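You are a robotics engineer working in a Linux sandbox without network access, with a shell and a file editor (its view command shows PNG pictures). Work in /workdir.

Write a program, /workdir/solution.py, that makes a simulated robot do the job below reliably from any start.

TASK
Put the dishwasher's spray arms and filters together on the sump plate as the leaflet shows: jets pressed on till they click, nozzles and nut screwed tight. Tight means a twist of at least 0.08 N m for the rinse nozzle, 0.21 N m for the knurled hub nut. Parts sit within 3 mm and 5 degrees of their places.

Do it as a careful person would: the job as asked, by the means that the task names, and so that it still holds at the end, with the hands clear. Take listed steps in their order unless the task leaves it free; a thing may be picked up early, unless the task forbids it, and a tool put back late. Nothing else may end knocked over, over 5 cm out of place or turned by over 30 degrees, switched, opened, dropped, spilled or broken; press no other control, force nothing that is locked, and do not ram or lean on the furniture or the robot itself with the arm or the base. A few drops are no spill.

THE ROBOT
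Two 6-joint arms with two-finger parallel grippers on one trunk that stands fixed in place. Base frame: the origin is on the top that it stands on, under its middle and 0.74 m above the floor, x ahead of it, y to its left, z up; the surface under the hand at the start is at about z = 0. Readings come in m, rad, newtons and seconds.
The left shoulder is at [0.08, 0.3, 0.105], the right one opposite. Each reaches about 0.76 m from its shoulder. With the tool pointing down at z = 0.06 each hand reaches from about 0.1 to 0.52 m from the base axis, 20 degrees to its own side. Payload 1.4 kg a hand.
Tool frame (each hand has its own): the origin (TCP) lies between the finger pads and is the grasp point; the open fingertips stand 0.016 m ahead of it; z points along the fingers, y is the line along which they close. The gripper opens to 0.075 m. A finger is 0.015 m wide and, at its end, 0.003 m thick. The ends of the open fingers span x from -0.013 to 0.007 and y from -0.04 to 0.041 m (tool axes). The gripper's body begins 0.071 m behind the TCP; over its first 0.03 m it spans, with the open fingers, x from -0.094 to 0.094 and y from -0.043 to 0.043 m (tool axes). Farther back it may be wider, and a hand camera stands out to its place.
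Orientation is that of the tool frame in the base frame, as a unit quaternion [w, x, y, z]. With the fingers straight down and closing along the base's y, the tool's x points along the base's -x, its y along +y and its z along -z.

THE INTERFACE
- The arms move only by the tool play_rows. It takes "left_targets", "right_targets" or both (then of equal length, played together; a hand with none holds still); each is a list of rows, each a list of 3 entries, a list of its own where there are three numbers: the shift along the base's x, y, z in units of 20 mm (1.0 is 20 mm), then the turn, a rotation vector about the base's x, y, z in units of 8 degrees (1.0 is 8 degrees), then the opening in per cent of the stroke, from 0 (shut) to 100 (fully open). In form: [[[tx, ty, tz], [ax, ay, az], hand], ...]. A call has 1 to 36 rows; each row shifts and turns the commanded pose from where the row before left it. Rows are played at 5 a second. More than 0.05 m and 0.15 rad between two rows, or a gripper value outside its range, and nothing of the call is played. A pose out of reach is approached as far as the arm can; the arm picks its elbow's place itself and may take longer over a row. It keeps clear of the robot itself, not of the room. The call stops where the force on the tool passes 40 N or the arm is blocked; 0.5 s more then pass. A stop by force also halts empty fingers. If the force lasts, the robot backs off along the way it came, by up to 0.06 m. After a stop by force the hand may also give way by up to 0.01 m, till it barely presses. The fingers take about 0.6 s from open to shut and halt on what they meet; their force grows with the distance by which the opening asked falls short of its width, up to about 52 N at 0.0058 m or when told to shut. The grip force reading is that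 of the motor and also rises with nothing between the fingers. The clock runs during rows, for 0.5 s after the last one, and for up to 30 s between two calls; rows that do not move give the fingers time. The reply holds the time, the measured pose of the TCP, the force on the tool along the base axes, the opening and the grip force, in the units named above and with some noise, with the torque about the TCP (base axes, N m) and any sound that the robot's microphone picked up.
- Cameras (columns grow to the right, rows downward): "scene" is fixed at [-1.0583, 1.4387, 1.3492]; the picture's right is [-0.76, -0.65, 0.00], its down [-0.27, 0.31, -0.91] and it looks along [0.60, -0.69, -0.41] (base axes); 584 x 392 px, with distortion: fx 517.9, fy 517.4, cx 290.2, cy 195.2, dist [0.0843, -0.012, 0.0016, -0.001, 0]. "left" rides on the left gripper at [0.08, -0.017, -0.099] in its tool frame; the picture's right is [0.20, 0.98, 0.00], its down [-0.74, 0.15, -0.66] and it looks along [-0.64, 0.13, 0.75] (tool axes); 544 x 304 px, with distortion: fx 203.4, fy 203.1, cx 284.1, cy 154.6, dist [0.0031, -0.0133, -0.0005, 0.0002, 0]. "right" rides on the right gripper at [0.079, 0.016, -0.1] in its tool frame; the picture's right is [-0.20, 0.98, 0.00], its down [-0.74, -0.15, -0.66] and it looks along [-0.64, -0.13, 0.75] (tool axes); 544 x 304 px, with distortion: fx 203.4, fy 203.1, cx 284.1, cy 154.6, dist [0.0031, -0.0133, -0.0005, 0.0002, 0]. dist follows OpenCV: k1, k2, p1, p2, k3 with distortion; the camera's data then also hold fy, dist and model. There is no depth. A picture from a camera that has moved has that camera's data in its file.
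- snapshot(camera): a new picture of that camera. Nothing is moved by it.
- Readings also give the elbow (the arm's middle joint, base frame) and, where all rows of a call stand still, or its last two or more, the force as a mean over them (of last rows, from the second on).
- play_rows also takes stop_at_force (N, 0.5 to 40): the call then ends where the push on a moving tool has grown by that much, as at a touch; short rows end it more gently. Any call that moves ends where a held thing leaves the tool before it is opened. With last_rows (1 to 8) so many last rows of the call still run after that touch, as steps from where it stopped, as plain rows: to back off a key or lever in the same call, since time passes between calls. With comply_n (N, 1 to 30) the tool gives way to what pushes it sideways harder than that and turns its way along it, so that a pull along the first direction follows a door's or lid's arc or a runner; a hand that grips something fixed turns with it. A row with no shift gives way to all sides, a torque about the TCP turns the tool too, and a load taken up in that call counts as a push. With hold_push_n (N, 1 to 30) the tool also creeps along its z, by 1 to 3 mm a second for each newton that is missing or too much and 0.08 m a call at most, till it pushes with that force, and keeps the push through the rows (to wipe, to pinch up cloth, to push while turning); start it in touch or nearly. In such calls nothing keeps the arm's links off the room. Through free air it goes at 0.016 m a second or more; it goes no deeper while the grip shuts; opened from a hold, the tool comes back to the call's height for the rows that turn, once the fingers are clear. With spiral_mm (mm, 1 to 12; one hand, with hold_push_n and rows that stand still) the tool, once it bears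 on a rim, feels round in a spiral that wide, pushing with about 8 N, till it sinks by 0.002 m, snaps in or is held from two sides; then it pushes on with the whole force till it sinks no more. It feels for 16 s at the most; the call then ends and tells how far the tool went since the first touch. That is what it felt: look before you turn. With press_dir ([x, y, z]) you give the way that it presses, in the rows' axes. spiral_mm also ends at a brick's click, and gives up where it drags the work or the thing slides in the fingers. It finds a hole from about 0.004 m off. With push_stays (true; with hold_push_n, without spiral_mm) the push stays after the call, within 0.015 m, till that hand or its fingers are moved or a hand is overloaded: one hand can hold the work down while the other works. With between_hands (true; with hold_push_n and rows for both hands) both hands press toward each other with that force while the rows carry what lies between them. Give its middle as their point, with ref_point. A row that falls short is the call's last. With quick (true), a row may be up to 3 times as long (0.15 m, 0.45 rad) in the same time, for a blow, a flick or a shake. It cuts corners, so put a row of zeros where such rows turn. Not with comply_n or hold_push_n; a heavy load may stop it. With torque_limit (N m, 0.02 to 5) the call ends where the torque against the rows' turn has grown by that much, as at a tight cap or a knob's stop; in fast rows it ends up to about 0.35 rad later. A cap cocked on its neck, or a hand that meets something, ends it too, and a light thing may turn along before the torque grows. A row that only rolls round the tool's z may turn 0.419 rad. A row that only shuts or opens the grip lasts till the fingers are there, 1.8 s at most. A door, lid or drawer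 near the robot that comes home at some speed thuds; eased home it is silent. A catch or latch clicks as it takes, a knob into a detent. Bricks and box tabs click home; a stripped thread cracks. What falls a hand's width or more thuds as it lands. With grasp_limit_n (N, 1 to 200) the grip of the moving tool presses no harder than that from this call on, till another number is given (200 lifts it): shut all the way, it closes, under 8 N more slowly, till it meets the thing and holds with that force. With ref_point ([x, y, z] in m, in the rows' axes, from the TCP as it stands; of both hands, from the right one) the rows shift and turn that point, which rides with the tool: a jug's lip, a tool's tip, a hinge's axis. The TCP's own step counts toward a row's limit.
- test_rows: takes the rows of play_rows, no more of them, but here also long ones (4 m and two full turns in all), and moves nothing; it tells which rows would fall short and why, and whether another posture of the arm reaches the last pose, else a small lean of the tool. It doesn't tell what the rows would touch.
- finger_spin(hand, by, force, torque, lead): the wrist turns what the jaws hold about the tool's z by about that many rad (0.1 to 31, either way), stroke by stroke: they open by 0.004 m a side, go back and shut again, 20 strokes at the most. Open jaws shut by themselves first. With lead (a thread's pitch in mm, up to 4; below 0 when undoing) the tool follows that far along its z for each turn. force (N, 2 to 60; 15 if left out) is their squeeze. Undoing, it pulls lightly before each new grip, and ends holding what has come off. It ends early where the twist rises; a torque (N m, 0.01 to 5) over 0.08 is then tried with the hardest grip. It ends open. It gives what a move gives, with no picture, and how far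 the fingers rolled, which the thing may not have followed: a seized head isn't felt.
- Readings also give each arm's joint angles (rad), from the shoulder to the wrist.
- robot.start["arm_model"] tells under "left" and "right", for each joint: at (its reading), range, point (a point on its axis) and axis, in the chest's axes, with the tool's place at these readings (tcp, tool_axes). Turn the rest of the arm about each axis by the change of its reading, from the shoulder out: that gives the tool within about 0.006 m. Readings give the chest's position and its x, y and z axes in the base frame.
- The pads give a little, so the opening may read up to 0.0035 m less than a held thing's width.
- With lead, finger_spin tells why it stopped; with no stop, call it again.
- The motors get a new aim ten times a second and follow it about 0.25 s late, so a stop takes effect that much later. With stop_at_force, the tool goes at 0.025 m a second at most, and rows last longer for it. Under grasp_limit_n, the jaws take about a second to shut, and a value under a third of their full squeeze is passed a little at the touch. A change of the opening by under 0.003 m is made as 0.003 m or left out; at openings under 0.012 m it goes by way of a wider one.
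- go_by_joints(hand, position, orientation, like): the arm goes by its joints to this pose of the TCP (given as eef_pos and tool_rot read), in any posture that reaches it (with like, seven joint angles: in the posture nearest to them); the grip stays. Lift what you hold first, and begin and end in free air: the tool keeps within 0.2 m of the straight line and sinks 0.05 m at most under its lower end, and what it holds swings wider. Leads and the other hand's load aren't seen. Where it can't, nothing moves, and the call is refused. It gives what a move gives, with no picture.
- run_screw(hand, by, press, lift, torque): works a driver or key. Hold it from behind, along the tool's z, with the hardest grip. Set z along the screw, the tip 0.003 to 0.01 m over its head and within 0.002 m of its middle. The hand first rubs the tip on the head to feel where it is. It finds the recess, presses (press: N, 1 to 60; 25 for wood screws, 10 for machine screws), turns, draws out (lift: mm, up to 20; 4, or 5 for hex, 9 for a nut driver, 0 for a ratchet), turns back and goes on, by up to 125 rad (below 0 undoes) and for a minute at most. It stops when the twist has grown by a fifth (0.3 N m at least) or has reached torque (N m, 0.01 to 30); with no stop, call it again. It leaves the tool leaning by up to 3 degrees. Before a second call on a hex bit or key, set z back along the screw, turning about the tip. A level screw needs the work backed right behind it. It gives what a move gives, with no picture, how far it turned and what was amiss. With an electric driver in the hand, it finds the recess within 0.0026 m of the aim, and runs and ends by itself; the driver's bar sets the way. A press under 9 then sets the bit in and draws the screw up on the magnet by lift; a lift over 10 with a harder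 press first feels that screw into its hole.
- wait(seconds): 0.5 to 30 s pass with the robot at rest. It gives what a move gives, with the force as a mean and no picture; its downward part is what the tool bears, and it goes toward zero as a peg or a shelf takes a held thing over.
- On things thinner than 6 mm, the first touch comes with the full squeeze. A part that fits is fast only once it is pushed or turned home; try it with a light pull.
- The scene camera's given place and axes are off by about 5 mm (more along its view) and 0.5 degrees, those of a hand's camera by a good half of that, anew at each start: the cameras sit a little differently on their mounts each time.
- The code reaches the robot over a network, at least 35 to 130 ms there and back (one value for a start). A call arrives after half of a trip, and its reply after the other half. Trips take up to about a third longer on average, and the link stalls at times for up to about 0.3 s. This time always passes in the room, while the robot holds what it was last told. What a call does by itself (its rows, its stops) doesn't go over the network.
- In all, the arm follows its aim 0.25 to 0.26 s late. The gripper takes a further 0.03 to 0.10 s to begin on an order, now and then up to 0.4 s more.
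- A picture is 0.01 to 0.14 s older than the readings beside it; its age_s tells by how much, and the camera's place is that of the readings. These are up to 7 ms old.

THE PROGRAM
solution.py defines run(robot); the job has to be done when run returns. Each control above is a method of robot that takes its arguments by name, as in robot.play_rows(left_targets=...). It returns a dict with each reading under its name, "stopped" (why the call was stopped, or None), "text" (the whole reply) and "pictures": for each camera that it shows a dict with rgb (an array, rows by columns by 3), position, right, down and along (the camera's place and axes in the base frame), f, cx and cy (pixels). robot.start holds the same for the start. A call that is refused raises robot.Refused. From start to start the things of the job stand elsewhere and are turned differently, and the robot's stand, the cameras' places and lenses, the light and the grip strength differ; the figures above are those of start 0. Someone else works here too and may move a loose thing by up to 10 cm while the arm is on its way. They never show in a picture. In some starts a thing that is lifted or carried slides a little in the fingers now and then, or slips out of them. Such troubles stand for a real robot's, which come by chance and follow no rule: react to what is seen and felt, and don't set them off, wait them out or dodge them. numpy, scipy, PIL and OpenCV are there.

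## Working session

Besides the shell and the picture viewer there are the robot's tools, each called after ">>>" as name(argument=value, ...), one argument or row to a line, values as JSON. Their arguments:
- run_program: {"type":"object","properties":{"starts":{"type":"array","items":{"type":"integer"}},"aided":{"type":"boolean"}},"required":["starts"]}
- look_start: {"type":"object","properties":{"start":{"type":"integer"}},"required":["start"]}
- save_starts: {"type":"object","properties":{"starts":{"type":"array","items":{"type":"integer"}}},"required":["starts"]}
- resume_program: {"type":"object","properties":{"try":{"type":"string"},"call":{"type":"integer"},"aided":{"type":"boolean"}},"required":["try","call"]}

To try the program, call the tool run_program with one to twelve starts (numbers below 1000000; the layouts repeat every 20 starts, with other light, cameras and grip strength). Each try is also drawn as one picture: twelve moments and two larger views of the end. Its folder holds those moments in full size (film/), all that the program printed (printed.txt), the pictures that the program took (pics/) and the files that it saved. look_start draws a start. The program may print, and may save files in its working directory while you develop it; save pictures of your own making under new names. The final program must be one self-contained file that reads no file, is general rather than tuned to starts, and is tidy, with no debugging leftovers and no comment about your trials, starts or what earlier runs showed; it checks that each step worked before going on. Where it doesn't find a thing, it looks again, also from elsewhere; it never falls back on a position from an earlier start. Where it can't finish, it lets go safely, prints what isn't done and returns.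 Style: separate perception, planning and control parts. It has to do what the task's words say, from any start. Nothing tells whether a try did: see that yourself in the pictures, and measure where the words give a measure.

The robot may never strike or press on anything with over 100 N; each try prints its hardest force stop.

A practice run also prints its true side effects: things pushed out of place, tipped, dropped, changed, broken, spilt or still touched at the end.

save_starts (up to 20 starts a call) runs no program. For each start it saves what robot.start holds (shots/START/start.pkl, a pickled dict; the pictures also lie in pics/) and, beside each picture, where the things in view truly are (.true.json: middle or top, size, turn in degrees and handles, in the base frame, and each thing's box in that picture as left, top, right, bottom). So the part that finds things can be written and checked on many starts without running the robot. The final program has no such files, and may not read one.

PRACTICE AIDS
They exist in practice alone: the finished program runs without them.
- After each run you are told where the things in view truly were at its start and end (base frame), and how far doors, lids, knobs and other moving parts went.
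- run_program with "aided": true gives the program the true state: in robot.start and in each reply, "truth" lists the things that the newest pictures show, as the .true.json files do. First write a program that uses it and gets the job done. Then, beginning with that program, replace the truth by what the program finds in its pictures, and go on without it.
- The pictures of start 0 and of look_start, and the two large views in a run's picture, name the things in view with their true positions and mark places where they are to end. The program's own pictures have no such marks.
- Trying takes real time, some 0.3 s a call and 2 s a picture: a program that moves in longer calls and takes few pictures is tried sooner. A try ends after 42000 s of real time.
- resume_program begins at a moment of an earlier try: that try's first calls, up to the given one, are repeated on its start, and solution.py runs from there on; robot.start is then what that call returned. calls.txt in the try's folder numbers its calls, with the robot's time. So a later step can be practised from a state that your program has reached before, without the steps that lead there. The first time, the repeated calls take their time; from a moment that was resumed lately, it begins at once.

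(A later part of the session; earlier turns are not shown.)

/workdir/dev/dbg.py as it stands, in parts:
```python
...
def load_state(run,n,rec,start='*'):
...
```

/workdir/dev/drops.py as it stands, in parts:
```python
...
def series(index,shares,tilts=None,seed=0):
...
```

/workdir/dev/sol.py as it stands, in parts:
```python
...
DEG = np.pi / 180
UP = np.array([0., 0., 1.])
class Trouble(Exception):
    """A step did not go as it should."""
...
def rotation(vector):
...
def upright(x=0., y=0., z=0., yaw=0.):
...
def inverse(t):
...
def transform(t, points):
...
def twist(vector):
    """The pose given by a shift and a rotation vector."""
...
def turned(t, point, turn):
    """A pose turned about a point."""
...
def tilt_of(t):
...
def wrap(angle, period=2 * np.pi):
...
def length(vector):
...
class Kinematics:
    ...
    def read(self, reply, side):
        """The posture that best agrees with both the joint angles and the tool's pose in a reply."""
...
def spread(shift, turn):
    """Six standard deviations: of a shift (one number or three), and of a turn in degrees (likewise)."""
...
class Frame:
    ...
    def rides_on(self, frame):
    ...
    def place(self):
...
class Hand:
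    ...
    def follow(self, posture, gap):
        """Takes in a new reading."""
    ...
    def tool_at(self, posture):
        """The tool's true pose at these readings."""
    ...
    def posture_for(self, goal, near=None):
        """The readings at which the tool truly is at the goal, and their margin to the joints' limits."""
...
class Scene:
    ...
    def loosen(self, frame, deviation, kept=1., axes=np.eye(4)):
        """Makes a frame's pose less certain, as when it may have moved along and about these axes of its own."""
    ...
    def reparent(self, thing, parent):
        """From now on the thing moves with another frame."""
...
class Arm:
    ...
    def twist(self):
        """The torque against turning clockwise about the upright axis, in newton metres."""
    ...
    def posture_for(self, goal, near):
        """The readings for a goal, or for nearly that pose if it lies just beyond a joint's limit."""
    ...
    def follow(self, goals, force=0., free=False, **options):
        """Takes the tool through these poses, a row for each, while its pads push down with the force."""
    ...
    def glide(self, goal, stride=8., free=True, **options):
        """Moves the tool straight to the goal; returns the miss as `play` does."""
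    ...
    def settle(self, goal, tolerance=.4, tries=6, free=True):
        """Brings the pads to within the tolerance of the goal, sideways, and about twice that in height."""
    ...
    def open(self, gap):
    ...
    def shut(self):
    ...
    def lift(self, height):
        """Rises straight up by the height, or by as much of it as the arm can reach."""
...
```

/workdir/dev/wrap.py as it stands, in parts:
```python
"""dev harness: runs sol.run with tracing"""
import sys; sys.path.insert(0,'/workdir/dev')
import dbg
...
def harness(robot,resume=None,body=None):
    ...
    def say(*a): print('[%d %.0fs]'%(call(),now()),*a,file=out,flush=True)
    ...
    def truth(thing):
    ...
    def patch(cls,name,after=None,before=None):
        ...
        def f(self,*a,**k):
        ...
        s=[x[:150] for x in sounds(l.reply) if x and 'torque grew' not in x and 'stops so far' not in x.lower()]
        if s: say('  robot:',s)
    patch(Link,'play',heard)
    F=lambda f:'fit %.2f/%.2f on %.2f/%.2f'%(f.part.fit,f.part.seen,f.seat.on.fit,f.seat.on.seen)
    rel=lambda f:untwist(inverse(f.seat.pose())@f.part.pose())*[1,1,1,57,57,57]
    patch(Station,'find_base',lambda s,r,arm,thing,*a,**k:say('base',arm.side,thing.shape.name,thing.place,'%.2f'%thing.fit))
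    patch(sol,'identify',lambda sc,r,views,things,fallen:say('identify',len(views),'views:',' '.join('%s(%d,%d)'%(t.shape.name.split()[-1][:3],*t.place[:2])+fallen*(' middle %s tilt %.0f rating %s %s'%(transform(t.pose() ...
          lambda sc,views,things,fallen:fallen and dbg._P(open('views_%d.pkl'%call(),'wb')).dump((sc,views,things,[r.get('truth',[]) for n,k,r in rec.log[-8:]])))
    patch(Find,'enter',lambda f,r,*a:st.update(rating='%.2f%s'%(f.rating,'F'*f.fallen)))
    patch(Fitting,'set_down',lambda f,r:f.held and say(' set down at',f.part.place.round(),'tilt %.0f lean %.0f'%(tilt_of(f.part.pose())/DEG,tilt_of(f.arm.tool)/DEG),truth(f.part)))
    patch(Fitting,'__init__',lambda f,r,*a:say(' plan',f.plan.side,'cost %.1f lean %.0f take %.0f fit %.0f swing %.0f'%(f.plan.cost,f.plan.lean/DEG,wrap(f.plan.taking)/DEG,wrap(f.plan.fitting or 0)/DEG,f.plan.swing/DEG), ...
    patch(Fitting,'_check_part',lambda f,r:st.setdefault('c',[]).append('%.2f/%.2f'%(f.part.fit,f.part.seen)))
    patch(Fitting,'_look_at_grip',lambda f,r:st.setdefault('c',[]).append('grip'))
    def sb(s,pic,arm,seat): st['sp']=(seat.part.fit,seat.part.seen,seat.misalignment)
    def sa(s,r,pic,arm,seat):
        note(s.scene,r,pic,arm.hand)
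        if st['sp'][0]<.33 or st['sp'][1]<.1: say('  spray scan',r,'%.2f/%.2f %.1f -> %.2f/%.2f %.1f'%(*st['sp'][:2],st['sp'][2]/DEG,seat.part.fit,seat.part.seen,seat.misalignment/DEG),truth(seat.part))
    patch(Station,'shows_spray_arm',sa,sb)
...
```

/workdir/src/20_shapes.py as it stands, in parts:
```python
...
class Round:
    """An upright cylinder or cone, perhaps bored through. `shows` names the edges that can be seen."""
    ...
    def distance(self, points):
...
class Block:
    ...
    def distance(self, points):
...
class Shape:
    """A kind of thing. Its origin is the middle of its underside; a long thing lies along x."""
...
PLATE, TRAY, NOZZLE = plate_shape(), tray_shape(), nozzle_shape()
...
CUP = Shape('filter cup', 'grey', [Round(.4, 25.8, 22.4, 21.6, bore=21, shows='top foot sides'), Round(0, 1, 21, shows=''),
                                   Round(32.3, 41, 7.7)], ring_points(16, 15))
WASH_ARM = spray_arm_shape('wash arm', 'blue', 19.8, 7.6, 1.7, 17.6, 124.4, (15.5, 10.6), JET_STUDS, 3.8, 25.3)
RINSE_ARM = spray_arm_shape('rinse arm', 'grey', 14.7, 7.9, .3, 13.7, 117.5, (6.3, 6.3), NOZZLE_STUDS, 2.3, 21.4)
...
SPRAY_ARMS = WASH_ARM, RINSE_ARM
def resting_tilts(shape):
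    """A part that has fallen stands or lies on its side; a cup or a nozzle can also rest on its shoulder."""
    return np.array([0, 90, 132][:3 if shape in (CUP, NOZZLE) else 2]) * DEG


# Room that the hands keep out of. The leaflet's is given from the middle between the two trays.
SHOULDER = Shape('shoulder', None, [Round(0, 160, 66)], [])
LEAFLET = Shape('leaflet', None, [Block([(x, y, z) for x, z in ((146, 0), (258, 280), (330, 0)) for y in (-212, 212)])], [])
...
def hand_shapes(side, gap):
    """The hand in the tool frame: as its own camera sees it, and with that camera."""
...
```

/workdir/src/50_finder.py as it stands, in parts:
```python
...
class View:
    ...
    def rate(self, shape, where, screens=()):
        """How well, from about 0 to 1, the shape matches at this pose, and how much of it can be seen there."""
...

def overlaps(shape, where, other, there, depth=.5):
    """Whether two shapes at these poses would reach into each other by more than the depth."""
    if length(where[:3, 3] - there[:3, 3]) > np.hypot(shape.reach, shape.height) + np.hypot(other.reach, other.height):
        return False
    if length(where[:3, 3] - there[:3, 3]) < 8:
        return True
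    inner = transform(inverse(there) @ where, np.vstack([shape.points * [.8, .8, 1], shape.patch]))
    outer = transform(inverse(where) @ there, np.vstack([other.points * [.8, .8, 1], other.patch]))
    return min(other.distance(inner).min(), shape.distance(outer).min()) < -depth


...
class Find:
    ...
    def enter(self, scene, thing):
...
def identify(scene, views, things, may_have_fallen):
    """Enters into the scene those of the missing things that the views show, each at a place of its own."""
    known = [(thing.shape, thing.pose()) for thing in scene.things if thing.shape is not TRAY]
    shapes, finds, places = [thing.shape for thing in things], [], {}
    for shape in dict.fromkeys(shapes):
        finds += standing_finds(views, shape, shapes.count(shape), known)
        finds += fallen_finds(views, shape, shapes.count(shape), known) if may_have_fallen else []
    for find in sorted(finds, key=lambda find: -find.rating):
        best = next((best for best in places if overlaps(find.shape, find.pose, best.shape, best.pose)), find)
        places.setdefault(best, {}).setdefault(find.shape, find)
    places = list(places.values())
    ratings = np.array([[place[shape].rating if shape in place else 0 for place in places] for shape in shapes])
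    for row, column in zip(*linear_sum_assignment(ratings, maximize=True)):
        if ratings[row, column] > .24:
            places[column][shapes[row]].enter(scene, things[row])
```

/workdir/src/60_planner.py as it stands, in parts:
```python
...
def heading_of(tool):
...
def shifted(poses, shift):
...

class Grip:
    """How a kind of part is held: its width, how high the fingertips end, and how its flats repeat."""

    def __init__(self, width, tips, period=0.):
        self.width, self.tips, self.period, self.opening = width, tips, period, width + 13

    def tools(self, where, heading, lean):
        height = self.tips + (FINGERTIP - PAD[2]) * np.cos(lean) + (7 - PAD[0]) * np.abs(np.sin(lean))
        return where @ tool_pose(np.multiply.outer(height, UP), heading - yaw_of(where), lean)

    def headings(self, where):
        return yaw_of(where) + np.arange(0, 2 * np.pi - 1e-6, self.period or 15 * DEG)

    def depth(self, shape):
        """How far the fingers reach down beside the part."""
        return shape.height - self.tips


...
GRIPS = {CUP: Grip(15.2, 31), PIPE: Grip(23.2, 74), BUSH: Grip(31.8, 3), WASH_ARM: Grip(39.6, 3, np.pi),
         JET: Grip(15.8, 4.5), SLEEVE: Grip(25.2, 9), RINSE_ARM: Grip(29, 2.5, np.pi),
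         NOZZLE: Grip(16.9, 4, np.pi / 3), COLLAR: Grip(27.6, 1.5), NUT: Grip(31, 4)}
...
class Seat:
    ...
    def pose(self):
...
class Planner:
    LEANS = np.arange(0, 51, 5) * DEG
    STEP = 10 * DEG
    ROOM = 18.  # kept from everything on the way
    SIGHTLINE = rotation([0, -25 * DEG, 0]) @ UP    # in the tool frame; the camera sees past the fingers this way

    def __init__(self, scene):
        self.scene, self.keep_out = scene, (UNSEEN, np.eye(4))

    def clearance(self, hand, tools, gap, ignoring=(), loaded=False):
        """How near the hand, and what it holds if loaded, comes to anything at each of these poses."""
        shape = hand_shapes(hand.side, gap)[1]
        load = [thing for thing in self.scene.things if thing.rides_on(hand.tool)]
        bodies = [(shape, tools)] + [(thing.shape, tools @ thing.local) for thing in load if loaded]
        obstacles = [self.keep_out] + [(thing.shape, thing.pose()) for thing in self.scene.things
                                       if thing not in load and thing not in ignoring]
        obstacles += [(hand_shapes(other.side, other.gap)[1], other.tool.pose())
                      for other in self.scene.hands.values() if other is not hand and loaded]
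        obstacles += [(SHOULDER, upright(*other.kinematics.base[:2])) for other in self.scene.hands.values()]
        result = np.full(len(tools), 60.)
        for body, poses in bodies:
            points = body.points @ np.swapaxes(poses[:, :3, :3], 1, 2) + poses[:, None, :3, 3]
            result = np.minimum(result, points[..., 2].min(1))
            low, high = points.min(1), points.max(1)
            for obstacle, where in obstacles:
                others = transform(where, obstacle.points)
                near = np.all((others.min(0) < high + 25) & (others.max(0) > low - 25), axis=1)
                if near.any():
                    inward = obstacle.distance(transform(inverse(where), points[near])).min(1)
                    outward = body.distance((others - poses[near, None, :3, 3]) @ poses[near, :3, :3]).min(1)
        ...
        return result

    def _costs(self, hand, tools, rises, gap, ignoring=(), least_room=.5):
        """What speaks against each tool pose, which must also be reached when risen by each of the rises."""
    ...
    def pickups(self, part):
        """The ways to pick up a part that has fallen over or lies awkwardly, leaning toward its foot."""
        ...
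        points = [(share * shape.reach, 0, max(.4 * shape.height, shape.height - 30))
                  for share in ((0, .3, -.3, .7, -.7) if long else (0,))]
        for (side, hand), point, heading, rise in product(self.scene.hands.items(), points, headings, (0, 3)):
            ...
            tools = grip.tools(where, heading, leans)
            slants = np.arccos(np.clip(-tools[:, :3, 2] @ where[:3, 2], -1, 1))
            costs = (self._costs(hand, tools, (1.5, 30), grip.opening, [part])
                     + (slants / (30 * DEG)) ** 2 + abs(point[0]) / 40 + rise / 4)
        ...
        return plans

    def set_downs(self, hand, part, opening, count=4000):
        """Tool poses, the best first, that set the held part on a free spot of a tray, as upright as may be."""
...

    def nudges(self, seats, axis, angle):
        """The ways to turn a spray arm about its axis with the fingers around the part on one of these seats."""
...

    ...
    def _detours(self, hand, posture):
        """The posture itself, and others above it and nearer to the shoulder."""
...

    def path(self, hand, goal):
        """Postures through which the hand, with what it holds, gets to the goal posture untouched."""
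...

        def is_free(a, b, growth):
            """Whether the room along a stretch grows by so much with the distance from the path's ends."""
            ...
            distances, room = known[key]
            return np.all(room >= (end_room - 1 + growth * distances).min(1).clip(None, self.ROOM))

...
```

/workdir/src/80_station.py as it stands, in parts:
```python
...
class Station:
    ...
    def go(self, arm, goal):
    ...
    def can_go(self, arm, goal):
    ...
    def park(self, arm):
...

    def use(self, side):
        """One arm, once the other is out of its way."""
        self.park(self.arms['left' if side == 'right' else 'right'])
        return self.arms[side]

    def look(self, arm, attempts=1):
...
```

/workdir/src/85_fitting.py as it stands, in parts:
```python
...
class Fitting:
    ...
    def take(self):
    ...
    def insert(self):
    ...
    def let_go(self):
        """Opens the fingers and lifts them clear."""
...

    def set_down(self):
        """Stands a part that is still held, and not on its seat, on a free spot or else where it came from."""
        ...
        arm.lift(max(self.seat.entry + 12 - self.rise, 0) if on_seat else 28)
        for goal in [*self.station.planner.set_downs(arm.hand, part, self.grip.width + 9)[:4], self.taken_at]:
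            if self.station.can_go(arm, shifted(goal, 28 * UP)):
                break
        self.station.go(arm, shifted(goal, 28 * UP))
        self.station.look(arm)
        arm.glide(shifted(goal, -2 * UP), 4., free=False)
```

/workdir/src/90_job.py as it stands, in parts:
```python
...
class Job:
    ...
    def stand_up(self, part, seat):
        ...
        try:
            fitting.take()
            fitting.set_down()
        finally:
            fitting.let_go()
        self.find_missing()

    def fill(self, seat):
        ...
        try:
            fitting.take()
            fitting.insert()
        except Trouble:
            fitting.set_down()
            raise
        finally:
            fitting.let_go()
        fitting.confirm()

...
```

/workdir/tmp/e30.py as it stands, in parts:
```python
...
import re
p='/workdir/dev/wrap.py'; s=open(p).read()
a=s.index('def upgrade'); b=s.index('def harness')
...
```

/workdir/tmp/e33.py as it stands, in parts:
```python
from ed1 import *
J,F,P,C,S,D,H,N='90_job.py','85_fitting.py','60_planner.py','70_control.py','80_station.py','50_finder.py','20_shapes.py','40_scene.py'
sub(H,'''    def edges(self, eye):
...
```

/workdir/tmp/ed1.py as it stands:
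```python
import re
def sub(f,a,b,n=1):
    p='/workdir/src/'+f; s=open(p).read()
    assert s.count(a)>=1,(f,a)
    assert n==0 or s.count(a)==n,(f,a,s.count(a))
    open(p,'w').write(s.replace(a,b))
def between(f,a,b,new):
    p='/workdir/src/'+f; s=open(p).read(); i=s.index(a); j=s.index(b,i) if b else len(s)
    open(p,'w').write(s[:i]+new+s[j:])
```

```bash
cd /workdir/tmp && cp -r ../src src_v5 && cat > e34.py <<'E'
from ed1 import *
# shapes
sub('20_shapes.py','''    """A part that has fallen stands or lies on its side; a cup or a nozzle can also rest on its shoulder."""
    return np.array([0, 90, 132][:3 if shape in (CUP, NOZZLE) else 2]) * DEG
''','''    """A part that has fallen stands or lies on its side; some can also rest on their shoulders or their studs."""
    return np.array([0, 90] + {CUP: [132], NOZZLE: [132], WASH_ARM: [180], RINSE_ARM: [180]}.get(shape, [])) * DEG
''')
sub('20_shapes.py',"SHOULDER = Shape('shoulder', None, [Round(0, 160, 66)], [])","POST = Shape('shoulder or mast', None, [Round(0, 160, 66)], [])")
# finder
sub('50_finder.py','''def overlaps(shape''','''def studs_evidence(shape, where, views, screens):
    """How clearly the views show the studs of a spray arm at this pose."""
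    studs = Shape('studs', shape.colour, [solid for solid in shape.solids[1:] if isinstance(solid, Round)], shape.patch)
    matches, shares = np.transpose([view.rate(studs, where, [(shape, where), *screens]) for view in views])
    return matches @ shares / (shares.sum() + .2)


def right_way_up(shape, where, views, screens):
    """A spray arm's pose, or that pose turned over: its two faces differ only by the studs."""
    if abs(where[2, 2]) < .5:
        return where
    over = where @ turned(np.eye(4), shape.solids[0].points().mean(0), [np.pi, 0, 0])
    down, up = sorted((where, over), key=lambda each: each[2, 2])
    return up if studs_evidence(shape, up, views, screens) > .08 else down


def overlaps(shape''')
sub('50_finder.py','''        if ratings[row, column] > .24:
            places[column][shapes[row]].enter(scene, things[row])
''','''        if ratings[row, column] > (.2 if may_have_fallen else .24):
            find = places[column][shapes[row]]
            if may_have_fallen and find.shape in SPRAY_ARMS:
                find.pose = right_way_up(find.shape, find.pose, views, known)
            find.enter(scene, things[row])
''')
# planner
sub('60_planner.py',"        obstacles += [(SHOULDER, upright(*other.kinematics.base[:2])) for other in self.scene.hands.values()]\n",
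"        obstacles += [(POST, upright())] + [(POST, upright(*other.kinematics.base[:2])) for other in self.scene.hands.values()]\n")
sub('60_planner.py',"    SIGHTLINE =","    BENCH = (115, -190, 0), (200, 190, 0)           # the free table between the robot and the plate\n    SIGHTLINE =")
sub('60_planner.py','''                  for share in ((0, .3, -.3, .7, -.7) if long else (0,))]''','''                  for share in ((0,) if not long else (.6, -.6, .8, -.8) if upturned(part) else (0, .3, -.3, .7, -.7))]''')
sub('60_planner.py','''            slants = np.arccos(np.clip(-tools[:, :3, 2] @ where[:3, 2], -1, 1))
''','''            slants = np.arccos(np.clip(-tools[:, :3, 2] @ where[:3, 2], -1, 1)) * (not upturned(part))
''')
sub('60_planner.py','''class Grip:
''','''def upturned(part):
    return part.shape in SPRAY_ARMS and tilt_of(part.pose()) > 120 * DEG


class Grip:
''')
between('60_planner.py','    def set_downs(','    def nudges(','''    def set_downs(self, hand, part, opening, count=1500):
        """Tool poses, the best first, that set the held part on a free spot of the table, as upright as may be."""
        random, shape, up = self.scene.random, part.shape, part.pose()[:3, 2]
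        righting = np.cross(up, UP) / max(length(up[:2]), 1e-9) * tilt_of(part.pose())
        turns = (Rotation.from_rotvec(random.uniform(0, 2 * np.pi, (count, 1)) * UP)
                 * Rotation.from_rotvec(random.uniform(.4, 1.4, (count, 1)).clip(None, 1) * righting))
        tools = np.tile(np.eye(4), (count, 1, 1))
        tools[:, :3, :3] = turns.as_matrix() @ hand.tool.pose()[:3, :3]
        tools[:, :3, 3] = random.uniform(*self.BENCH, (count, 3)) - tools[:, :3, :3] @ part.local[:3, 3]
        points = np.vstack([transform(part.local, shape.points), hand_shapes(hand.side, opening)[0].points])
        tools[:, 2, 3] = 2 - (tools[:, 2, :3] @ points.T).min(1)
        poses = tools @ part.local
        patches = shape.patch @ np.swapaxes(poses[:, :3, :3], 1, 2) + poses[:, None, :3, 3]
        room = np.min([other.distance(transform(inverse(there), patches)).min(1)
                       for other, there in self._obstacles([part])], axis=0)
        tools, poses, room = (each[room > 25] for each in (tools, poses, room))
        costs = (self._costs(hand, tools, (0, 28), opening) + 120 / room.clip(25, 70)
                 + (np.arccos(poses[:, 2, 2].clip(-1, 1)) / (6 * DEG)) ** 2)
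        return tools[np.argsort(costs)[:np.isfinite(costs).sum()]]

    def handovers(self, giver, taker, part, count=3000):
        """The ways, the best first, to pass a spray arm on: the giver's pose, and the taker's in the part's frame."""
        random, grip = self.scene.random, GRIPS[part.shape]
        poses = np.tile(np.eye(4), (count, 1, 1))
        poses[:, :3, :3] = Rotation.random(count, random).as_matrix()
        poses[:, :3, 3] = random.uniform((180, -80, 200), (340, 80, 340), (count, 3))
        holds = grip.tools(np.eye(4), random.integers(2, size=count) * np.pi, random.integers(5, size=count) * 5 * DEG)
        givings, backed = poses @ inverse(part.local), pose(place=-45 * UP)
        margins = np.min([hand.posture_for(np.array([tools, tools @ backed]))[1]
                          for hand, tools in ((giver, givings), (taker, poses @ holds))], axis=(0, 1))
        fingers = hand_shapes(taker.side, grip.opening)[0].points
        for i in np.argsort(poses[:, 2, 3] / 600 - margins.clip(None, .5)):
            room = hand_shapes(giver.side, giver.gap)[1].distance(transform(part.local @ holds[i], fingers)).min()
            if margins[i] > 5 * DEG and room > 12:
                yield givings[i], holds[i]

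''')
between('60_planner.py','    def clearance(','        result = np.full(len(tools), 60.)','''    def _obstacles(self, ignoring):
        posts = [(0, 0)] + [hand.kinematics.base[:2] for hand in self.scene.hands.values()]
        return ([self.keep_out] + [(POST, upright(*place)) for place in posts]
                + [(thing.shape, thing.pose()) for thing in self.scene.things if thing not in ignoring])

    def _load(self, hand):
        return [thing for thing in self.scene.things if thing.rides_on(hand.tool)]

    def clearance(self, hand, tools, gap, ignoring=(), loaded=False):
        """How near the hand, and what it holds if loaded, comes to anything at each of these poses."""
        load = self._load(hand)
        bodies = [(hand_shapes(hand.side, gap)[1], tools)] + [(thing.shape, tools @ thing.local) for thing in load if loaded]
        obstacles = self._obstacles([*ignoring, *load])
        obstacles += [(hand_shapes(other.side, other.gap)[1], other.tool.pose())
                      for other in self.scene.hands.values() if other is not hand and loaded]
''')
between('60_planner.py','    def path(',None,'''    def _side_steps(self, hand, posture):
        """Postures to each side, by which a load may get out from under something."""
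        tool = hand.tool_at(posture)
        ways = heading_of(tool) + np.arange(12) * 30 * DEG
        tools = np.array([shifted(tool, rotation(way * UP)[:, 0] * step) for step in (50, 100, 150) for way in ways])
        postures, margins = hand.posture_for(tools, np.tile(posture, (len(tools), 1)))
        return list(postures[margins > DEG]) if self._load(hand) else []

    def path(self, hand, goal):
        """Postures through which the hand, with what it holds, gets to the goal posture untouched."""
        start = hand.joints.posture
        ends = hand.tool_at(np.array([start, goal]))
        end_room = self.clearance(hand, ends, hand.gap, loaded=True)
        known = {}

        def is_free(a, b, growth, enough):
            """Whether the room along a stretch grows by so much with the distance from the path's ends."""
            key = a.tobytes() + b.tobytes()
            if key not in known:
                tools = hand.tool_at(np.linspace(a, b, int(length(b - a) / .03) + 3))
                known[key] = (length(tools[:, None, :3, 3] - ends[:, :3, 3]),
                              self.clearance(hand, tools, hand.gap, loaded=True))
            distances, room = known[key]
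            return np.all(room >= (end_room - 1 + growth * distances).min(1).clip(None, enough))

        arrivals = self._detours(hand, goal)
        demands = [(.15, self.ROOM), (.06, self.ROOM), (.02, self.ROOM), (.02, 5.)]
        for first in [start] + self._side_steps(hand, start):
            if is_free(start, first, *demands[-1]):
                routes = [(start, first, a, b, goal) for a in self._detours(hand, first) for b in arrivals]
                routes.sort(key=lambda route: length(np.diff(route, axis=0)).sum())
                for demand, route in product(demands, routes):
                    if all(is_free(route[i], route[i + 1], *demand) for i in (1, 3, 2)):
                        return [b for a, b in zip(route, route[1:]) if a is not b] or [goal]
        raise Trouble('there is no free way for the %s hand' % hand.side)
''')
# station
sub('80_station.py','''    def use(self, side):
        """One arm, once the other is out of its way."""
        self.park(self.arms['left' if side == 'right' else 'right'])
''','''    def other(self, side):
        return self.arms['left' if side == 'right' else 'right']

    def use(self, side):
        """One arm, once the other is out of its way."""
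        self.park(self.other(side))
''')
# fitting
sub('85_fitting.py','''    def set_down(self):''','''    def hand_over(self):
        """Passes a spray arm that is held upside down to the other hand, which takes it from its upper side."""
        station, part, giver, taker = self.station, self.part, self.arm, self.station.other(self.arm.side)
        giver.lift(28)
        for giving, hold in islice(station.planner.handovers(giver.hand, taker.hand, part), 6):
            if station.can_go(giver, giving):
                break
        else:
            return

        def grasp(back=0.):
            return part.pose() @ hold @ pose(place=-back * UP)

        station.go(giver, giving)
        taker.open(taker.STROKE)
        station.go(taker, grasp(60))
        self.scene.loosen(part, spread(3, 2))
        for back in (35, 15, 0):
            station.look(taker, 3)
            taker.glide(grasp(back))
        taker.settle(grasp(), 1.5, 3)
        taker.shut()
        if abs(taker.hand.gap - GRIPS[part.shape].width) < 4:
            self.arm, self.grip, self.taken_at = taker, GRIPS[part.shape], None
            self.scene.reparent(part, taker.hand.tool)
        idle = station.other(self.arm.side)
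        idle.open(idle.STROKE)
        idle.glide(idle.tool @ pose(place=-45 * UP), free=False)
        station.park(idle)

    def set_down(self):''')
sub('85_fitting.py','''        for goal in [*self.station.planner.set_downs(arm.hand, part, self.grip.width + 9)[:4], self.taken_at]:
            if self.station.can_go(arm, shifted(goal, 28 * UP)):
                break
        self.station.go(arm, shifted(goal, 28 * UP))
        self.station.look(arm)
        arm.glide(shifted(goal, -2 * UP), 4., free=False)
''','''        for goal in [*self.station.planner.set_downs(arm.hand, part, self.grip.width + 9)[:4], self.taken_at]:
            if goal is not None and self.station.can_go(arm, shifted(goal, 28 * UP)):
                self.station.go(arm, shifted(goal, 28 * UP))
                self.station.look(arm)
                arm.glide(shifted(goal, -2 * UP), 4., free=False)
                return
''')
sub('90_job.py','''            fitting.take()
            fitting.set_down()
        finally:
            fitting.let_go()
''','''            fitting.take()
            if upturned(part):
                fitting.hand_over()
        finally:
            fitting.leave()
''')
sub('90_job.py','''            fitting.insert()
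        except Trouble:
            fitting.set_down()
            raise
        finally:
            fitting.let_go()
''','''            fitting.insert()
        finally:
            fitting.leave()
''')
open('/workdir/src/85_fitting.py','a').write('''
    def leave(self):
        try:
            self.set_down()
        finally:
            self.let_go()
''')
E
python3 e34.py && cd .. && python3 build.py && python3 - <<'E'
import re
p='/workdir/dev/wrap.py'; s=open(p).read()
s=s.replace("    patch(Find,'enter'","""    patch(sol,'studs_evidence',lambda s,r,*a:say('  studs %.2f'%r))
    patch(Fitting,'hand_over',lambda f,r:say(' handed over to',f.arm.side,'gap %.1f fit %.2f'%(f.arm.hand.gap,f.part.fit),f.part.place.round(),truth(f.part)))
    patch(Find,'enter'""")
open(p,'w').write(s)
E
cat > tmp/p5.py <<'E'
import sys; sys.path.insert(0,'/workdir/dev')
from dbg import *
job=load_state(28,624,None,18); sc=job.scene; P=job.planner; part=[t for t in sc.things if t.shape is RINSE_ARM][0]
part.local=part.local@turned(np.eye(4),7*UP,[np.pi,0,0])
t0=time.time(); pl=sorted(P.pickups(part),key=lambda p:p.cost); print(len(pl),time.time()-t0)
p=pl[0]; print(p.cost,p.side,p.lean/DEG,p.taking/DEG,p.grip.point,p.grip.width)
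H=sc.hands[p.side]; O=sc.hands['left' if p.side=='right' else 'right']
H.follow(H.posture_for(p.grip.tools(part.pose(),p.taking,p.lean))[0],13); sc.reparent(part,H.tool)
H.follow(H.posture_for(shifted(H.tool.pose(),28*UP))[0],13)
t0=time.time()
for g,h in islice(P.handovers(H,O,part),4):
    q,m=H.posture_for(g); W=g@part.local; q2,m2=O.posture_for(W@h)
    print(W[:3,3],W[:3,0],W[:3,2],(q/DEG).round(),(q2/DEG).round(),time.time()-t0)
    try: print(np.round(np.array(P.path(H,q))/DEG),time.time()-t0)
    except Trouble as e: print(e,time.time()-t0)
sd=P.set_downs(H,part,22); print(len(sd),time.time()-t0,(sd[0]@part.local))
H.follow(q,13); print(np.round(np.array(P.path(O,O.posture_for(W@h@pose(place=-60*UP))[0]))/DEG))
O.follow(q2,29); sc.reparent(part,O.tool); H.follow(H.kinematics.home,75)
sd=P.set_downs(O,part,38); print(len(sd),time.time()-t0,(sd[0]@part.local)); print(np.round(np.array(P.path(O,O.posture_for(shifted(sd[0],28*UP))[0]))/DEG))
E
python3 tmp/p5.py
```

```text
24 0.25142955780029297
3.3756680049026375 right 0.0 23.939398404355256 (np.float64(-70.60126344478546), 0, np.float64(8.56)) 12.977705386901967
[194.58  32.34 241.4 ] [0.84 0.4  0.37] [-0.41  0.91 -0.04] [ 47. -20. 147. -35.  24.  64.] [ 46. -59. 162. -19.  76.  72.] 1.5185279846191406
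there is no free way for the right hand 3.1998090744018555
[185.83  16.38 261.39] [-0.57 -0.03  0.82] [-0.26  0.95 -0.15] [ 44. -24. 141. -17.  32. -45.] [ 60. -57. 161. -29.  73. -28.] 3.2045791149139404
there is no free way for the right hand 4.98919153213501
[252.15 -43.34 247.56] [ 0.92 -0.33 -0.22] [0.33 0.94 0.  ] [ 49. -50. 157. -21.  70. 104.] [ 33.   4. 129. -41.  18. 103.] 4.993666648864746
there is no free way for the right hand 6.148512125015259
[335.23  64.15 320.38] [0.81 0.3  0.5 ] [-0.24  0.95 -0.19] [ 36.  -0. 102.  11.  26.  36.] [ 13. -15. 142. -63.  39.  85.] 6.153174877166748
there is no free way for the right hand 7.602381944656372
2 7.807660102844238 [[  0.56   0.04  -0.83 145.53]
 [  0.8   -0.26   0.54  -4.07]
 [ -0.19  -0.97  -0.17  46.04]
 [  0.     0.     0.     1.  ]]
[[  0. -18. 150. -79.  28.  96.]]
203 8.023658275604248 [[  0.18   0.98  -0.   162.12]
 [ -0.98   0.18  -0.    38.67]
 [ -0.    -0.     1.     1.7 ]
 [  0.     0.     0.     1.  ]]
[[ 69.   2. 108.  59.  88.  -8.]
 [ 69.   4. 116.  49.  88.  -8.]]
```

```bash
cd /workdir && cat > tmp/p6.py <<'E'
exec(open('/workdir/tmp/p5.py').read().split('t0=time.time()\nfor g,h')[0])
q0=H.joints.posture; print(q0/DEG, part.place)
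for t in sc.things:
    if t is not part and length(t.place-part.place)<130: print(t.shape.name,t.place,t.shape.distance(transform(inverse(t.pose())@part.pose(),part.shape.points)).min())
for q in P._side_steps(H,q0):
    T=H.tool_at(np.linspace(q0,q,8)); print((T[-1]-T[0])[:3,3].round(),P.clearance(H,T,13,loaded=True).round())
E
python3 tmp/p6.py
```

```text
24 0.2548403739929199
3.3756680049026375 right 0.0 23.939398404355256 (np.float64(-70.60126344478546), 0, np.float64(8.56)) 12.977705386901967
[ 35.44  -1.53 120.76  56.2   89.84  13.26] [ 309.4  -138.83   57.5 ]
filter cup [296.5  -92.97   8.01] 11.07366179725372
overflow pipe [ 389.09 -153.46    7.78] 25.543229003692947
wash arm [332.88 -20.45  64.1 ] 8.407464246512902
wash jet [339.87 -65.07  83.49] 47.61842720204973
wash jet [ 350.22 -130.23   81.86] 25.43302900854543
wash jet [345.07 -97.32  83.21] 28.1271998416692
spacer sleeve [333.17 -20.06  82.01] 80.65318392399688
bearing bush [333.01 -19.96  52.54] 75.56327151656001
[46. 20. -0.] [8. 8. 7. 7. 7. 7. 7. 2.]
[29. 40. -0.] [8. 8. 7. 7. 7. 7. 8. 7.]
[ 5. 50. -0.] [ 8.  8.  8.  7.  2. -2. -4. -5.]
[-20.  46.  -0.] [ 8.  8.  8.  4. -3. -4. -3. -3.]
[-40.  29.  -0.] [ 8.  8.  8.  8.  7.  1. -4. -5.]
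[-50.   5.  -0.] [8. 8. 8. 8. 8. 8. 4. 2.]
[-46. -20.  -0.] [8. 8. 7. 7. 7. 7. 7. 4.]
[-29. -40.  -0.] [8. 8. 8. 7. 7. 8. 6. 1.]
[ -5. -50.  -0.] [ 8.  8.  8.  8.  2. -3. -3. -3.]
[ 20. -46.  -0.] [ 8.  8.  8.  6. -1. -3. -3. -3.]
[ 40. -29.  -0.] [ 8.  8.  8.  8.  4. -2. -3. -3.]
[50. -5. -0.] [8. 8. 8. 7. 7. 7. 7. 3.]
[91. 41. -0.] [ 8.  6.  5.  4. -1. -4. -7. -7.]
[59. 81. -0.] [ 8.  6.  5.  4.  4. -1. -6. -8.]
[10. 99. -0.] [ 8.  7.  5. -1. -3. -2. -3. -8.]
[-41.  91.  -0.] [ 8.  8. -3. -2. -3.  1. -8. -9.]
[-81.  59.  -0.] [ 8.  8.  4. -5. -5.  2. -0. -8.]
[-99.  10.  -0.] [ 8.  7.  7.  4. -2. -4. -5. -6.]
[-91. -41.  -0.] [  8.   6.   4.   4.   1.  -4. -12. -19.]
[-59. -81.  -0.] [  8.   6.   5.   2.  -5. -10. -14. -19.]
[-10. -99.  -0.] [ 8.  7. -1. -4. -4.  2.  3. -4.]
[ 41. -91.  -0.] [ 8.  8. -1. -3. -3.  8. 18. 25.]
[ 81. -59.  -0.] [ 8.  8.  6. -4. -4. -4.  8. 12.]
[ 99. -10.  -0.] [ 8.  7.  6.  5.  0. -3. -5. -6.]
[137.  61.  -0.] [  8.   3.   0.  -4.  -6.  -6. -21. -40.]
[ 88. 121.  -0.] [  8.   4.   0.  -1.  -5.  -8. -11. -15.]
[ 16. 149.  -0.] [  8.   5.   1.   1.  -9. -10. -13. -16.]
[-61. 137.  -0.] [  8.   5.  -3.  -4.  -6. -12.   6.   7.]
[-121.   88.   -0.] [  8.   7.  -5.   0.  -4. -10.  -1.  13.]
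[-149.   16.    0.] [ 8.  7. -1. -2. -2.  5.  4.  9.]
[-137.  -61.   -0.] [  8.   3.  -1.  -3.  -8. -10. -14. -19.]
[ -88. -121.   -0.] [  8.   3.  -3.  -3.  -9. -11. -14. -19.]
[ -16. -149.   -0.] [ 8.  4. -4.  3.  9.  1. -3. -4.]
[  61. -137.   -0.] [ 8.  7. -3. -0. 17. 24. 26. 23.]
[121. -88.  -0.] [  8.   7.  -2.  -5.  -0.   4. -11. -26.]
[149. -16.  -0.] [  8.   5.   2.  -3.  -4. -11. -31. -47.]
```

```bash
cd /workdir/tmp && cat > e35.py <<'E'
from ed1 import *
between('60_planner.py','    def _side_steps(','    def path(','''    def _ways_out(self, hand, start, count=150):
        """The start itself; then ever longer ways of small random steps, by which a load may get out from under something."""
        random, ways, origin = self.scene.random, [(0., [start])], hand.tool_at(start)[:3, 3]
        for _ in range(25 if self._load(hand) else 1):
            yield ways[-1][1]
            stems = [ways[int(len(ways) * share ** .2)][1] for share in random.random(count)]
            tips = np.array([stem[-1] for stem in stems])
            tools = hand.tool_at(tips) @ [twist(step) for step in random.standard_normal((count, 6)) * spread(9, 3)]
            postures, margins = hand.posture_for(tools, tips)
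            room = np.min([self.clearance(hand, each, hand.gap, loaded=True)
                           for each in (tools, hand.tool_at((tips + postures) / 2))], axis=0)
            merits = length(tools[:, :3, 3] - origin) / 4 + tools[:, 2, 3] / 2 + room.clip(None, 25)
            ways += [(merits[i], stems[i] + [postures[i]]) for i in np.flatnonzero((margins > DEG) & (room > 4))]
            ways.sort(key=lambda way: way[0])

''')
between('60_planner.py','        arrivals = self._detours(hand, goal)',"        raise Trouble('there is no free way",'''        arrivals = self._detours(hand, goal)
        for way in self._ways_out(hand, start):
            routes = [(way[-1], a, b, goal) for a in self._detours(hand, way[-1]) for b in arrivals]
            routes.sort(key=lambda route: length(np.diff(route, axis=0)).sum())
            for growth, route in product((.15, .06, .02), routes):
                if all(is_free(route[i], route[i + 1], growth) for i in (2, 0, 1)):
                    return way[1:] + [b for a, b in zip(route, route[1:]) if a is not b] or [goal]
''')
sub('60_planner.py','def is_free(a, b, growth, enough):','def is_free(a, b, growth):')
sub('60_planner.py','.min(1).clip(None, enough))','.min(1).clip(None, self.ROOM))')
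E
python3 e35.py && cd .. && python3 build.py && python3 tmp/p5.py
```

```text
24 0.2679595947265625
3.3756680049026375 right 0.0 23.939398404355256 (np.float64(-70.60126344478546), 0, np.float64(8.56)) 12.977705386901967
[194.58  32.34 241.4 ] [0.84 0.4  0.37] [-0.41  0.91 -0.04] [ 47. -20. 147. -35.  24.  64.] [ 46. -59. 162. -19.  76.  72.] 1.4290945529937744
[[ 40.  -2. 121.  61.  95.  13.]
 [ 37.  -2. 119.  67.  92.   7.]
 [ 36.  -6. 123.  65.  89.   7.]
 [ 36.  -8. 125.  63.  86.  10.]
 [ 31.  -9. 124.  68.  80.   5.]
 [ 31.  -8. 125.  68.  78.  10.]
 [ 28.  -4. 120.  75.  73.   6.]
 [ 29.  -5. 122.  73.  74.   6.]
 [ 28.  -7. 121.  74.  76.   8.]
 [ 29.  -9. 125.  70.  80.   9.]
 [ 30.  -6. 121.  74.  80.  11.]
 [ 31. -10. 124.  74.  78.  15.]
 [ 35. -13. 126.  75.  81.  20.]
 [ 38. -13. 115.  86.  85.  24.]
 [ 47. -47. 123.  26.  34. -12.]
 [ 47. -20. 147. -35.  24.  64.]] 9.756185531616211
[185.83  16.38 261.39] [-0.57 -0.03  0.82] [-0.26  0.95 -0.15] [ 44. -24. 141. -17.  32. -45.] [ 60. -57. 161. -29.  73. -28.] 9.76121711730957
[[ 38.  -3. 122.  57.  93.  16.]
 [ 34.  -4. 125.  57.  89.  11.]
 [ 32.  -7. 126.  63.  89.   9.]
 [ 37.  -3. 124.  65.  95.  10.]
 [ 39.  -3. 123.  67.  94.  12.]
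 [ 41.  -4. 121.  68.  93.  16.]
 [ 42.  -3. 119.  73.  95.  21.]
 [ 38.  -4. 120.  71.  94.  13.]
 [ 35.   0. 116.  76.  92.   9.]
 [ 35.  -1. 116.  78.  92.   5.]
 [ 35.  -7. 119.  77.  90.   6.]
 [ 39.  -7. 119.  80.  92.   6.]
 [ 49. -15. 123.  80.  93.  12.]
 [ 45. -17. 121.  81.  92.   9.]
 [ 43. -14. 117.  83.  92.   4.]
 [ 41. -21. 115.  84.  90.   2.]
 [ 44. -24. 141. -17.  32. -45.]] 19.126091957092285
[252.15 -43.34 247.56] [ 0.92 -0.33 -0.22] [0.33 0.94 0.  ] [ 49. -50. 157. -21.  70. 104.] [ 33.   4. 129. -41.  18. 103.] 19.1316134929657
[[ 33.   1. 118.  59.  91.  10.]
 [ 36.   5. 114.  61.  92.  12.]
 [ 37.   3. 116.  64.  94.  17.]
 [ 38.   5. 112.  71.  94.  19.]
 [ 39.   1. 118.  72.  92.  19.]
 [ 42.  -2. 120.  74.  94.  22.]
 [ 39.  -5. 122.  72.  96.  24.]
 [ 38.  -8. 121.  74.  97.  24.]
 [ 37. -10. 119.  79.  97.  23.]
 [ 30. -19. 113.  84.  90.  14.]
 [ 49. -50. 157. -21.  70. 104.]] 23.63527488708496
[335.23  64.15 320.38] [0.81 0.3  0.5 ] [-0.24  0.95 -0.19] [ 36.  -0. 102.  11.  26.  36.] [ 13. -15. 142. -63.  39.  85.] 23.640930891036987
[[ 32.   0. 117.  63.  89.   7.]
 [ 35.   1. 117.  67.  93.   6.]
 [ 42.  -1. 121.  65.  97.  13.]
 [ 36.  -5. 124.  64.  96.   8.]
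 [ 39.  -2. 121.  67.  97.   9.]
 [ 38.  -9. 126.  67.  96.   0.]
 [ 36.  -9. 122.  72.  96.  -4.]
 [ 40. -10. 125.  72.  99.   1.]
 [ 35. -15. 130.  71. 101.  -1.]
 [ 31. -13. 127.  74. 101.  -2.]
 [  3. -40. 109.  85.  76. -30.]
 [ 36.  -0. 102.  11.  26.  36.]] 31.155222415924072
2 31.393739461898804 [[  0.45   0.06  -0.89 121.46]
 [  0.87  -0.25   0.43  -1.03]
 [ -0.19  -0.97  -0.17  46.52]
 [  0.     0.     0.     1.  ]]
[[  0. -18. 150. -79.  28.  96.]]
228 31.647624254226685 [[  0.03   1.    -0.   143.14]
 [ -1.     0.03  -0.    30.52]
 [ -0.    -0.     1.     1.7 ]
 [  0.     0.     0.     1.  ]]
[[ 74.   3. 113.  54.  87. -13.]
 [ 74.   5. 116.  49.  87. -13.]]
```

>>> resume_program(
  try="025_start18",
  call=555,
  aided=true,
)

```text
start 18: the program ran to its end; ended at 1588 s after 304 calls; force stops 0; side effects: none; picture: runs/029_start18/film.png
truly, at the start (base frame, m): sump plate middle [0.333, -0.023, 0.07], turned -91.0 degrees; filter cup middle [0.45, 0.345, 0.025], turned -90.0 degrees; filter cup middle [0.445, -0.335, 0.025], turned -90.0 degrees; overflow pipe middle [0.445, -0.402, 0.051], turned -90.0 degrees; bearing bush middle [0.388, 0.368, 0.01], turned -90.0 degrees; wash arm middle [0.35, 0.228, 0.017], turned 0.0 degrees; spacer sleeve middle [0.388, 0.308, 0.016], turned -90.0 degrees; rinse arm middle [0.35, -0.265, 0.015], turned 0.0 degrees; top collar middle [0.381, -0.35, 0.008], turned -177.0 degrees; knurled hub nut middle [0.36, -0.404, 0.012], turned -90.0 degrees; wash jet middle [0.242, 0.37, 0.013], turned -90.0 degrees; wash jet middle [0.242, 0.315, 0.013], turned -90.0 degrees; wash jet middle [0.288, 0.37, 0.013], turned -90.0 degrees; wash jet middle [0.288, 0.315, 0.013], turned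 -90.0 degrees; wash jet middle [0.334, 0.37, 0.013], turned -90.0 degrees; wash jet middle [0.374, 0.272, 0.013], turned -179.0 degrees
truly, at the end (base frame, m): sump plate middle [0.333, -0.023, 0.07], turned -91.0 degrees; filter cup middle [0.299, 0.049, 0.029], turned -101.0 degrees; filter cup middle [0.296, -0.095, 0.029], turned -89.0 degrees; overflow pipe middle [0.388, -0.156, 0.055], turned -52.0 degrees; bearing bush middle [0.333, -0.024, 0.058], turned -139.0 degrees; wash arm middle [0.333, -0.023, 0.077], turned -112.0 degrees; spacer sleeve middle [0.334, -0.023, 0.094], turned -156.0 degrees; rinse arm middle [0.334, -0.023, 0.117], turned 35.0 degrees; top collar middle [0.381, -0.35, 0.008], turned -176.0 degrees; knurled hub nut middle [0.36, -0.404, 0.012], turned -90.0 degrees; wash jet middle [0.366, -0.076, 0.016], turned -141.0 degrees; wash jet middle [0.372, -0.173, 0.017], turned -83.0 degrees; wash jet middle [0.375, 0.08, 0.09], turned -161.0 degrees; wash jet middle [0.291, -0.126, 0.09], turned -166.0 degrees; wash jet middle [0.363, 0.049, 0.09], turned -173.0 degrees; wash jet middle [0.35, 0.018, 0.09], turned 130.0 degrees
Trying again, because the fingers did not get hold of the rinse arm.
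Trying again, because the rinse arm is not where it was.
Trying again, because the fingers met something beside the rinse arm.
Trying again, because the fingers met something beside the rinse arm.
```

```bash
cd /workdir && cat > tmp/t1.sh <<'E'
#!/bin/bash
# last run's trace, briefly
d=$(ls -d /workdir/runs/*/ | tail -1); grep -v "spray scan\|STEP\| aim \|felt rise" $d/trace.txt | cut -c1-${1:-210} | sed 's/the commanded pose is now the measured one//; s/  */ /g'
E
chmod +x tmp/t1.sh; tmp/t1.sh
```

```text
[556 855s] plan right cost 5.0 lean 15 take 0 fit 34 swing 0 from [ 352. -263. 4.]
[565 865s] took ['0.34/0.80', '0.33/0.80', 'grip'] gap 28.2 fit 0.37 in hand [ 4.49 -0.04 17.34]
[567 870s] DROP rinse arm at [ 329. -157. 150.]
[581 892s] studs 0.01
[581 892s] identify 4 views: arm(311,-136) middle [ 313. -140. 18.] tilt 160 rating 0.28F (true [ 313. -143.] z[ 3. 35.] yaw 27.0 tilt 154)
[581 892s] plan right cost 3.9 lean 10 take 27 fit 0 swing 0 from [ 312. -137. 28.]
[595 940s] TROUBLE in take : the fingers did not get hold of the rinse arm
[598 944s] plan right cost 3.7 lean 20 take 27 fit 0 swing 0 from [ 307. -138. 30.]
[601 947s] TROUBLE in _check_part : the rinse arm is not where it was
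[613 970s] studs -0.01
[613 970s] identify 4 views: arm(314,-140) middle [ 314. -140. 19.] tilt 178 rating 0.29F (true [ 313. -143.] z[ 8. 30.] yaw 27.0 tilt 180)
[613 970s] plan right cost 4.5 lean 0 take 27 fit 0 swing 0 from [ 315. -141. 29.]
[626 1017s] took ['0.43/0.32', '0.43/0.34', 'grip'] gap 13.4 fit 0.52 in hand [96.74 -0.91 6.67]
[640 1061s] handed over to left gap 28.4 fit 0.41 [233. -68. 192.] (true [234. -61.] z[102. 290.] yaw 155.0 tilt 90)
[645 1074s] set down at [152. -18. 4.] tilt 0 lean 180 (true [152. -21.] z[ 0. 26.] yaw -85.0 tilt 1)
[658 1100s] studs 0.10
[658 1100s] identify 4 views: arm(151,-18) middle [152. -18. 11.] tilt 0 rating 0.36 (true [153. -21.] z[ 0. 22.] yaw -85.0 tilt 0)
[658 1100s] plan right cost 5.2 lean 20 take 96 fit 34 swing 0 from [152. -18. 0.]
[667 1134s] took ['0.36/0.79', '0.34/0.81', 'grip'] gap 28.2 fit 0.38 in hand [ 2.87 -0.18 19.28]
[669 1139s] DROP rinse arm at [269. -64. 167.]
[683 1162s] studs 0.01
[683 1162s] identify 4 views: arm(237,-37) middle [237. -37. 15.] tilt 176 rating 0.34F (true [238. -39.] z[-1. 33.] yaw -151.0 tilt 177)
[683 1162s] plan right cost 3.4 lean 0 take 29 fit 0 swing 0 from [237. -37. 26.]
[691 1199s] took ['0.34/0.86', '0.31/0.83', 'grip'] gap 13.6 fit 0.21 in hand [-70.8 -0.29 -2.08]
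[705 1237s] handed over to left gap 28.2 fit 0.29 [298. 2. 189.] (true [296. 10.] z[153. 227.] yaw -178.0 tilt 92)
[710 1250s] set down at [151. 38. -0.] tilt 0 lean 175 (true [151. 37.] z[ 0. 22.] yaw 97.0 tilt 1)
[722 1269s] studs 0.14
[722 1269s] identify 4 views: arm(152,40) middle [153. 40. 11.] tilt 0 rating 0.41 (true [151. 37.] z[ 0. 22.] yaw 97.0 tilt 0)
[723 1302s] plan right cost 5.2 lean 15 take 96 fit 34 swing 0 from [153. 40. 0.]
[734 1317s] took ['0.41/0.81', '0.35/0.80', 'grip'] gap 27.9 fit 0.38 in hand [ 3.28 -0.2 19.22]
[736 1322s] DROP rinse arm at [231. -4. 107.]
[737 1323s] robot: ['heard: thud']
[750 1343s] studs 0.09
[750 1343s] identify 4 views: arm(232,-10) middle [228. -10. 19.] tilt 24 rating 0.26F (true [228. -12.] z[-1. 42.] yaw 67.0 tilt 11)
[750 1343s] plan right cost 5.5 lean 15 take 67 fit 34 swing 0 from [232. -11. 9.]
[760 1383s] took ['0.19/0.80', '0.22/0.79', 'grip'] gap 29.7 fit 0.12 in hand [ 1.06 -0.25 18.45]
[762 1388s] DROP rinse arm at [280. -9. 177.]
[763 1389s] robot: ['heard: thud']
[776 1410s] studs 0.12
[776 1410s] identify 4 views: arm(272,-14) middle [273. -14. 22.] tilt 2 rating 0.24F (true [272. -17.] z[ 8. 38.] yaw 39.0 tilt 2)
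[776 1410s] plan right cost 8.0 lean 40 take 39 fit 34 swing 0 from [273. -14. 11.]
[785 1445s] took ['0.28/0.80', '0.30/0.80', 'grip'] gap 28.2 fit 0.26 in hand [ 7.66 -0.02 17.27]
[787 1451s] DROP rinse arm at [247. -34. 123.]
[801 1473s] identify 4 views: rinse arm MISSING (true [267. -25.] z[ 8. 38.] yaw 41.0 tilt 3)
[808 1510s] studs 0.15
[808 1510s] identify 3 views: arm(267,-21) middle [268. -22. 22.] tilt 2 rating 0.28F (true [267. -25.] z[ 8. 38.] yaw 41.0 tilt 3)
[808 1510s] plan right cost 7.6 lean 35 take 41 fit 34 swing 0 from [267. -22. 11.]
[814 1534s] TROUBLE in take : the fingers met something beside the rinse arm
[817 1538s] plan right cost 7.0 lean 35 take 40 fit 34 swing 0 from [266. -22. 12.]
[823 1545s] TROUBLE in take : the fingers met something beside the rinse arm
[826 1548s] plan right cost 8.9 lean 45 take 40 fit 34 swing 0 from [266. -22. 12.]
[835 1557s] took ['0.27/0.77', '0.27/0.78', 'grip'] gap 28.2 fit 0.21 in hand [ 9.84 -0.12 15.9 ]
[838 1564s] reconsidered rinse arm 0.24->0.36 [-1.23 0.06 0.36 0.11 -2.24 0.35]
[855 1584s] set down at [333. -21. 106.] tilt 1 lean 137 (true [334. -23.] z[106. 128.] yaw 35.0 tilt 0)
[859 1588s] placed [-0.22 0.04 -0.43 -0.41 -0.3 1.25] fit 0.37/0.63 on 0.35/0.08 support [-0.08 -0.04 -1.08] (true [334. -23.] z[106. 128.] yaw 35.0 tilt 0) 
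[859 1588s] END cpu 286
```

```bash
cd /workdir && sed -i 's/studs_evidence(shape, up, views, screens) > .08/studs_evidence(shape, up, views, screens) > .06/' src/50_finder.py && python3 build.py && sed -i "s/patch(Fitting,'set_down',lambda f,r:f.held and say/patch(Fitting,'set_down',lambda f,r:f.held and f.part is not f.seat.part and say/" dev/wrap.py && cat > solution.py <<'E'
import sys; sys.path.insert(0,'/workdir/dev')
from drops import *
def run(robot): harness(robot,resume=(25,74,18),body=series(0,[.55,.8,.3,.7,.5],[0,0,50,50,70]))
E
```

```text
(no output)
```

>>> resume_program(
  try="025_start18",
  call=74,
  aided=true,
)

```text
start 18: the program ran to its end; ended at 614 s after 158 calls; force stops 0; side effects: none; picture: runs/030_start18/film.png
truly, at the start (base frame, m): sump plate middle [0.333, -0.023, 0.07], turned -91.0 degrees; filter cup middle [0.45, 0.345, 0.025], turned -90.0 degrees; filter cup middle [0.445, -0.335, 0.025], turned -90.0 degrees; overflow pipe middle [0.445, -0.402, 0.051], turned -90.0 degrees; bearing bush middle [0.388, 0.368, 0.01], turned -90.0 degrees; wash arm middle [0.35, 0.228, 0.017], turned 0.0 degrees; spacer sleeve middle [0.388, 0.308, 0.016], turned -90.0 degrees; rinse arm middle [0.35, -0.265, 0.015], turned 0.0 degrees; top collar middle [0.381, -0.35, 0.008], turned -177.0 degrees; knurled hub nut middle [0.36, -0.404, 0.012], turned -90.0 degrees; wash jet middle [0.242, 0.37, 0.013], turned -90.0 degrees; wash jet middle [0.242, 0.315, 0.013], turned -90.0 degrees; wash jet middle [0.288, 0.37, 0.013], turned -90.0 degrees; wash jet middle [0.288, 0.315, 0.013], turned -90.0 degrees; wash jet middle [0.334, 0.37, 0.013], turned -90.0 degrees; wash jet middle [0.374, 0.272,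 0.013], turned -179.0 degrees
truly, at the end (base frame, m): sump plate middle [0.333, -0.023, 0.07], turned -91.0 degrees; filter cup middle [0.102, 0.161, 0.021], turned 105.0 degrees; filter cup middle [0.208, -0.033, 0.022], turned 82.0 degrees; overflow pipe middle [0.445, -0.402, 0.051], turned -90.0 degrees; bearing bush middle [0.388, 0.368, 0.01], turned -90.0 degrees; wash arm middle [0.35, 0.228, 0.017], turned 0.0 degrees; spacer sleeve middle [0.388, 0.308, 0.016], turned -90.0 degrees; rinse arm middle [0.351, -0.268, 0.015], turned -14.0 degrees; top collar middle [0.381, -0.35, 0.008], turned -177.0 degrees; knurled hub nut middle [0.36, -0.404, 0.012], turned -90.0 degrees; wash jet middle [0.242, 0.37, 0.013], turned -90.0 degrees; wash jet middle [0.242, 0.315, 0.013], turned -90.0 degrees; wash jet middle [0.288, 0.37, 0.013], turned -90.0 degrees; wash jet middle [0.288, 0.315, 0.013], turned -90.0 degrees; wash jet middle [0.334, 0.37, 0.013], turned -90.0 degrees; wash jet middle [0.374, 0.272, 0.013], turned -179.0 degrees
Trying again, because no hand can bring a filter cup to its seat.
Trying again, because the right arm did not get to its goal.
dev stop: there is no free way for the left hand
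```

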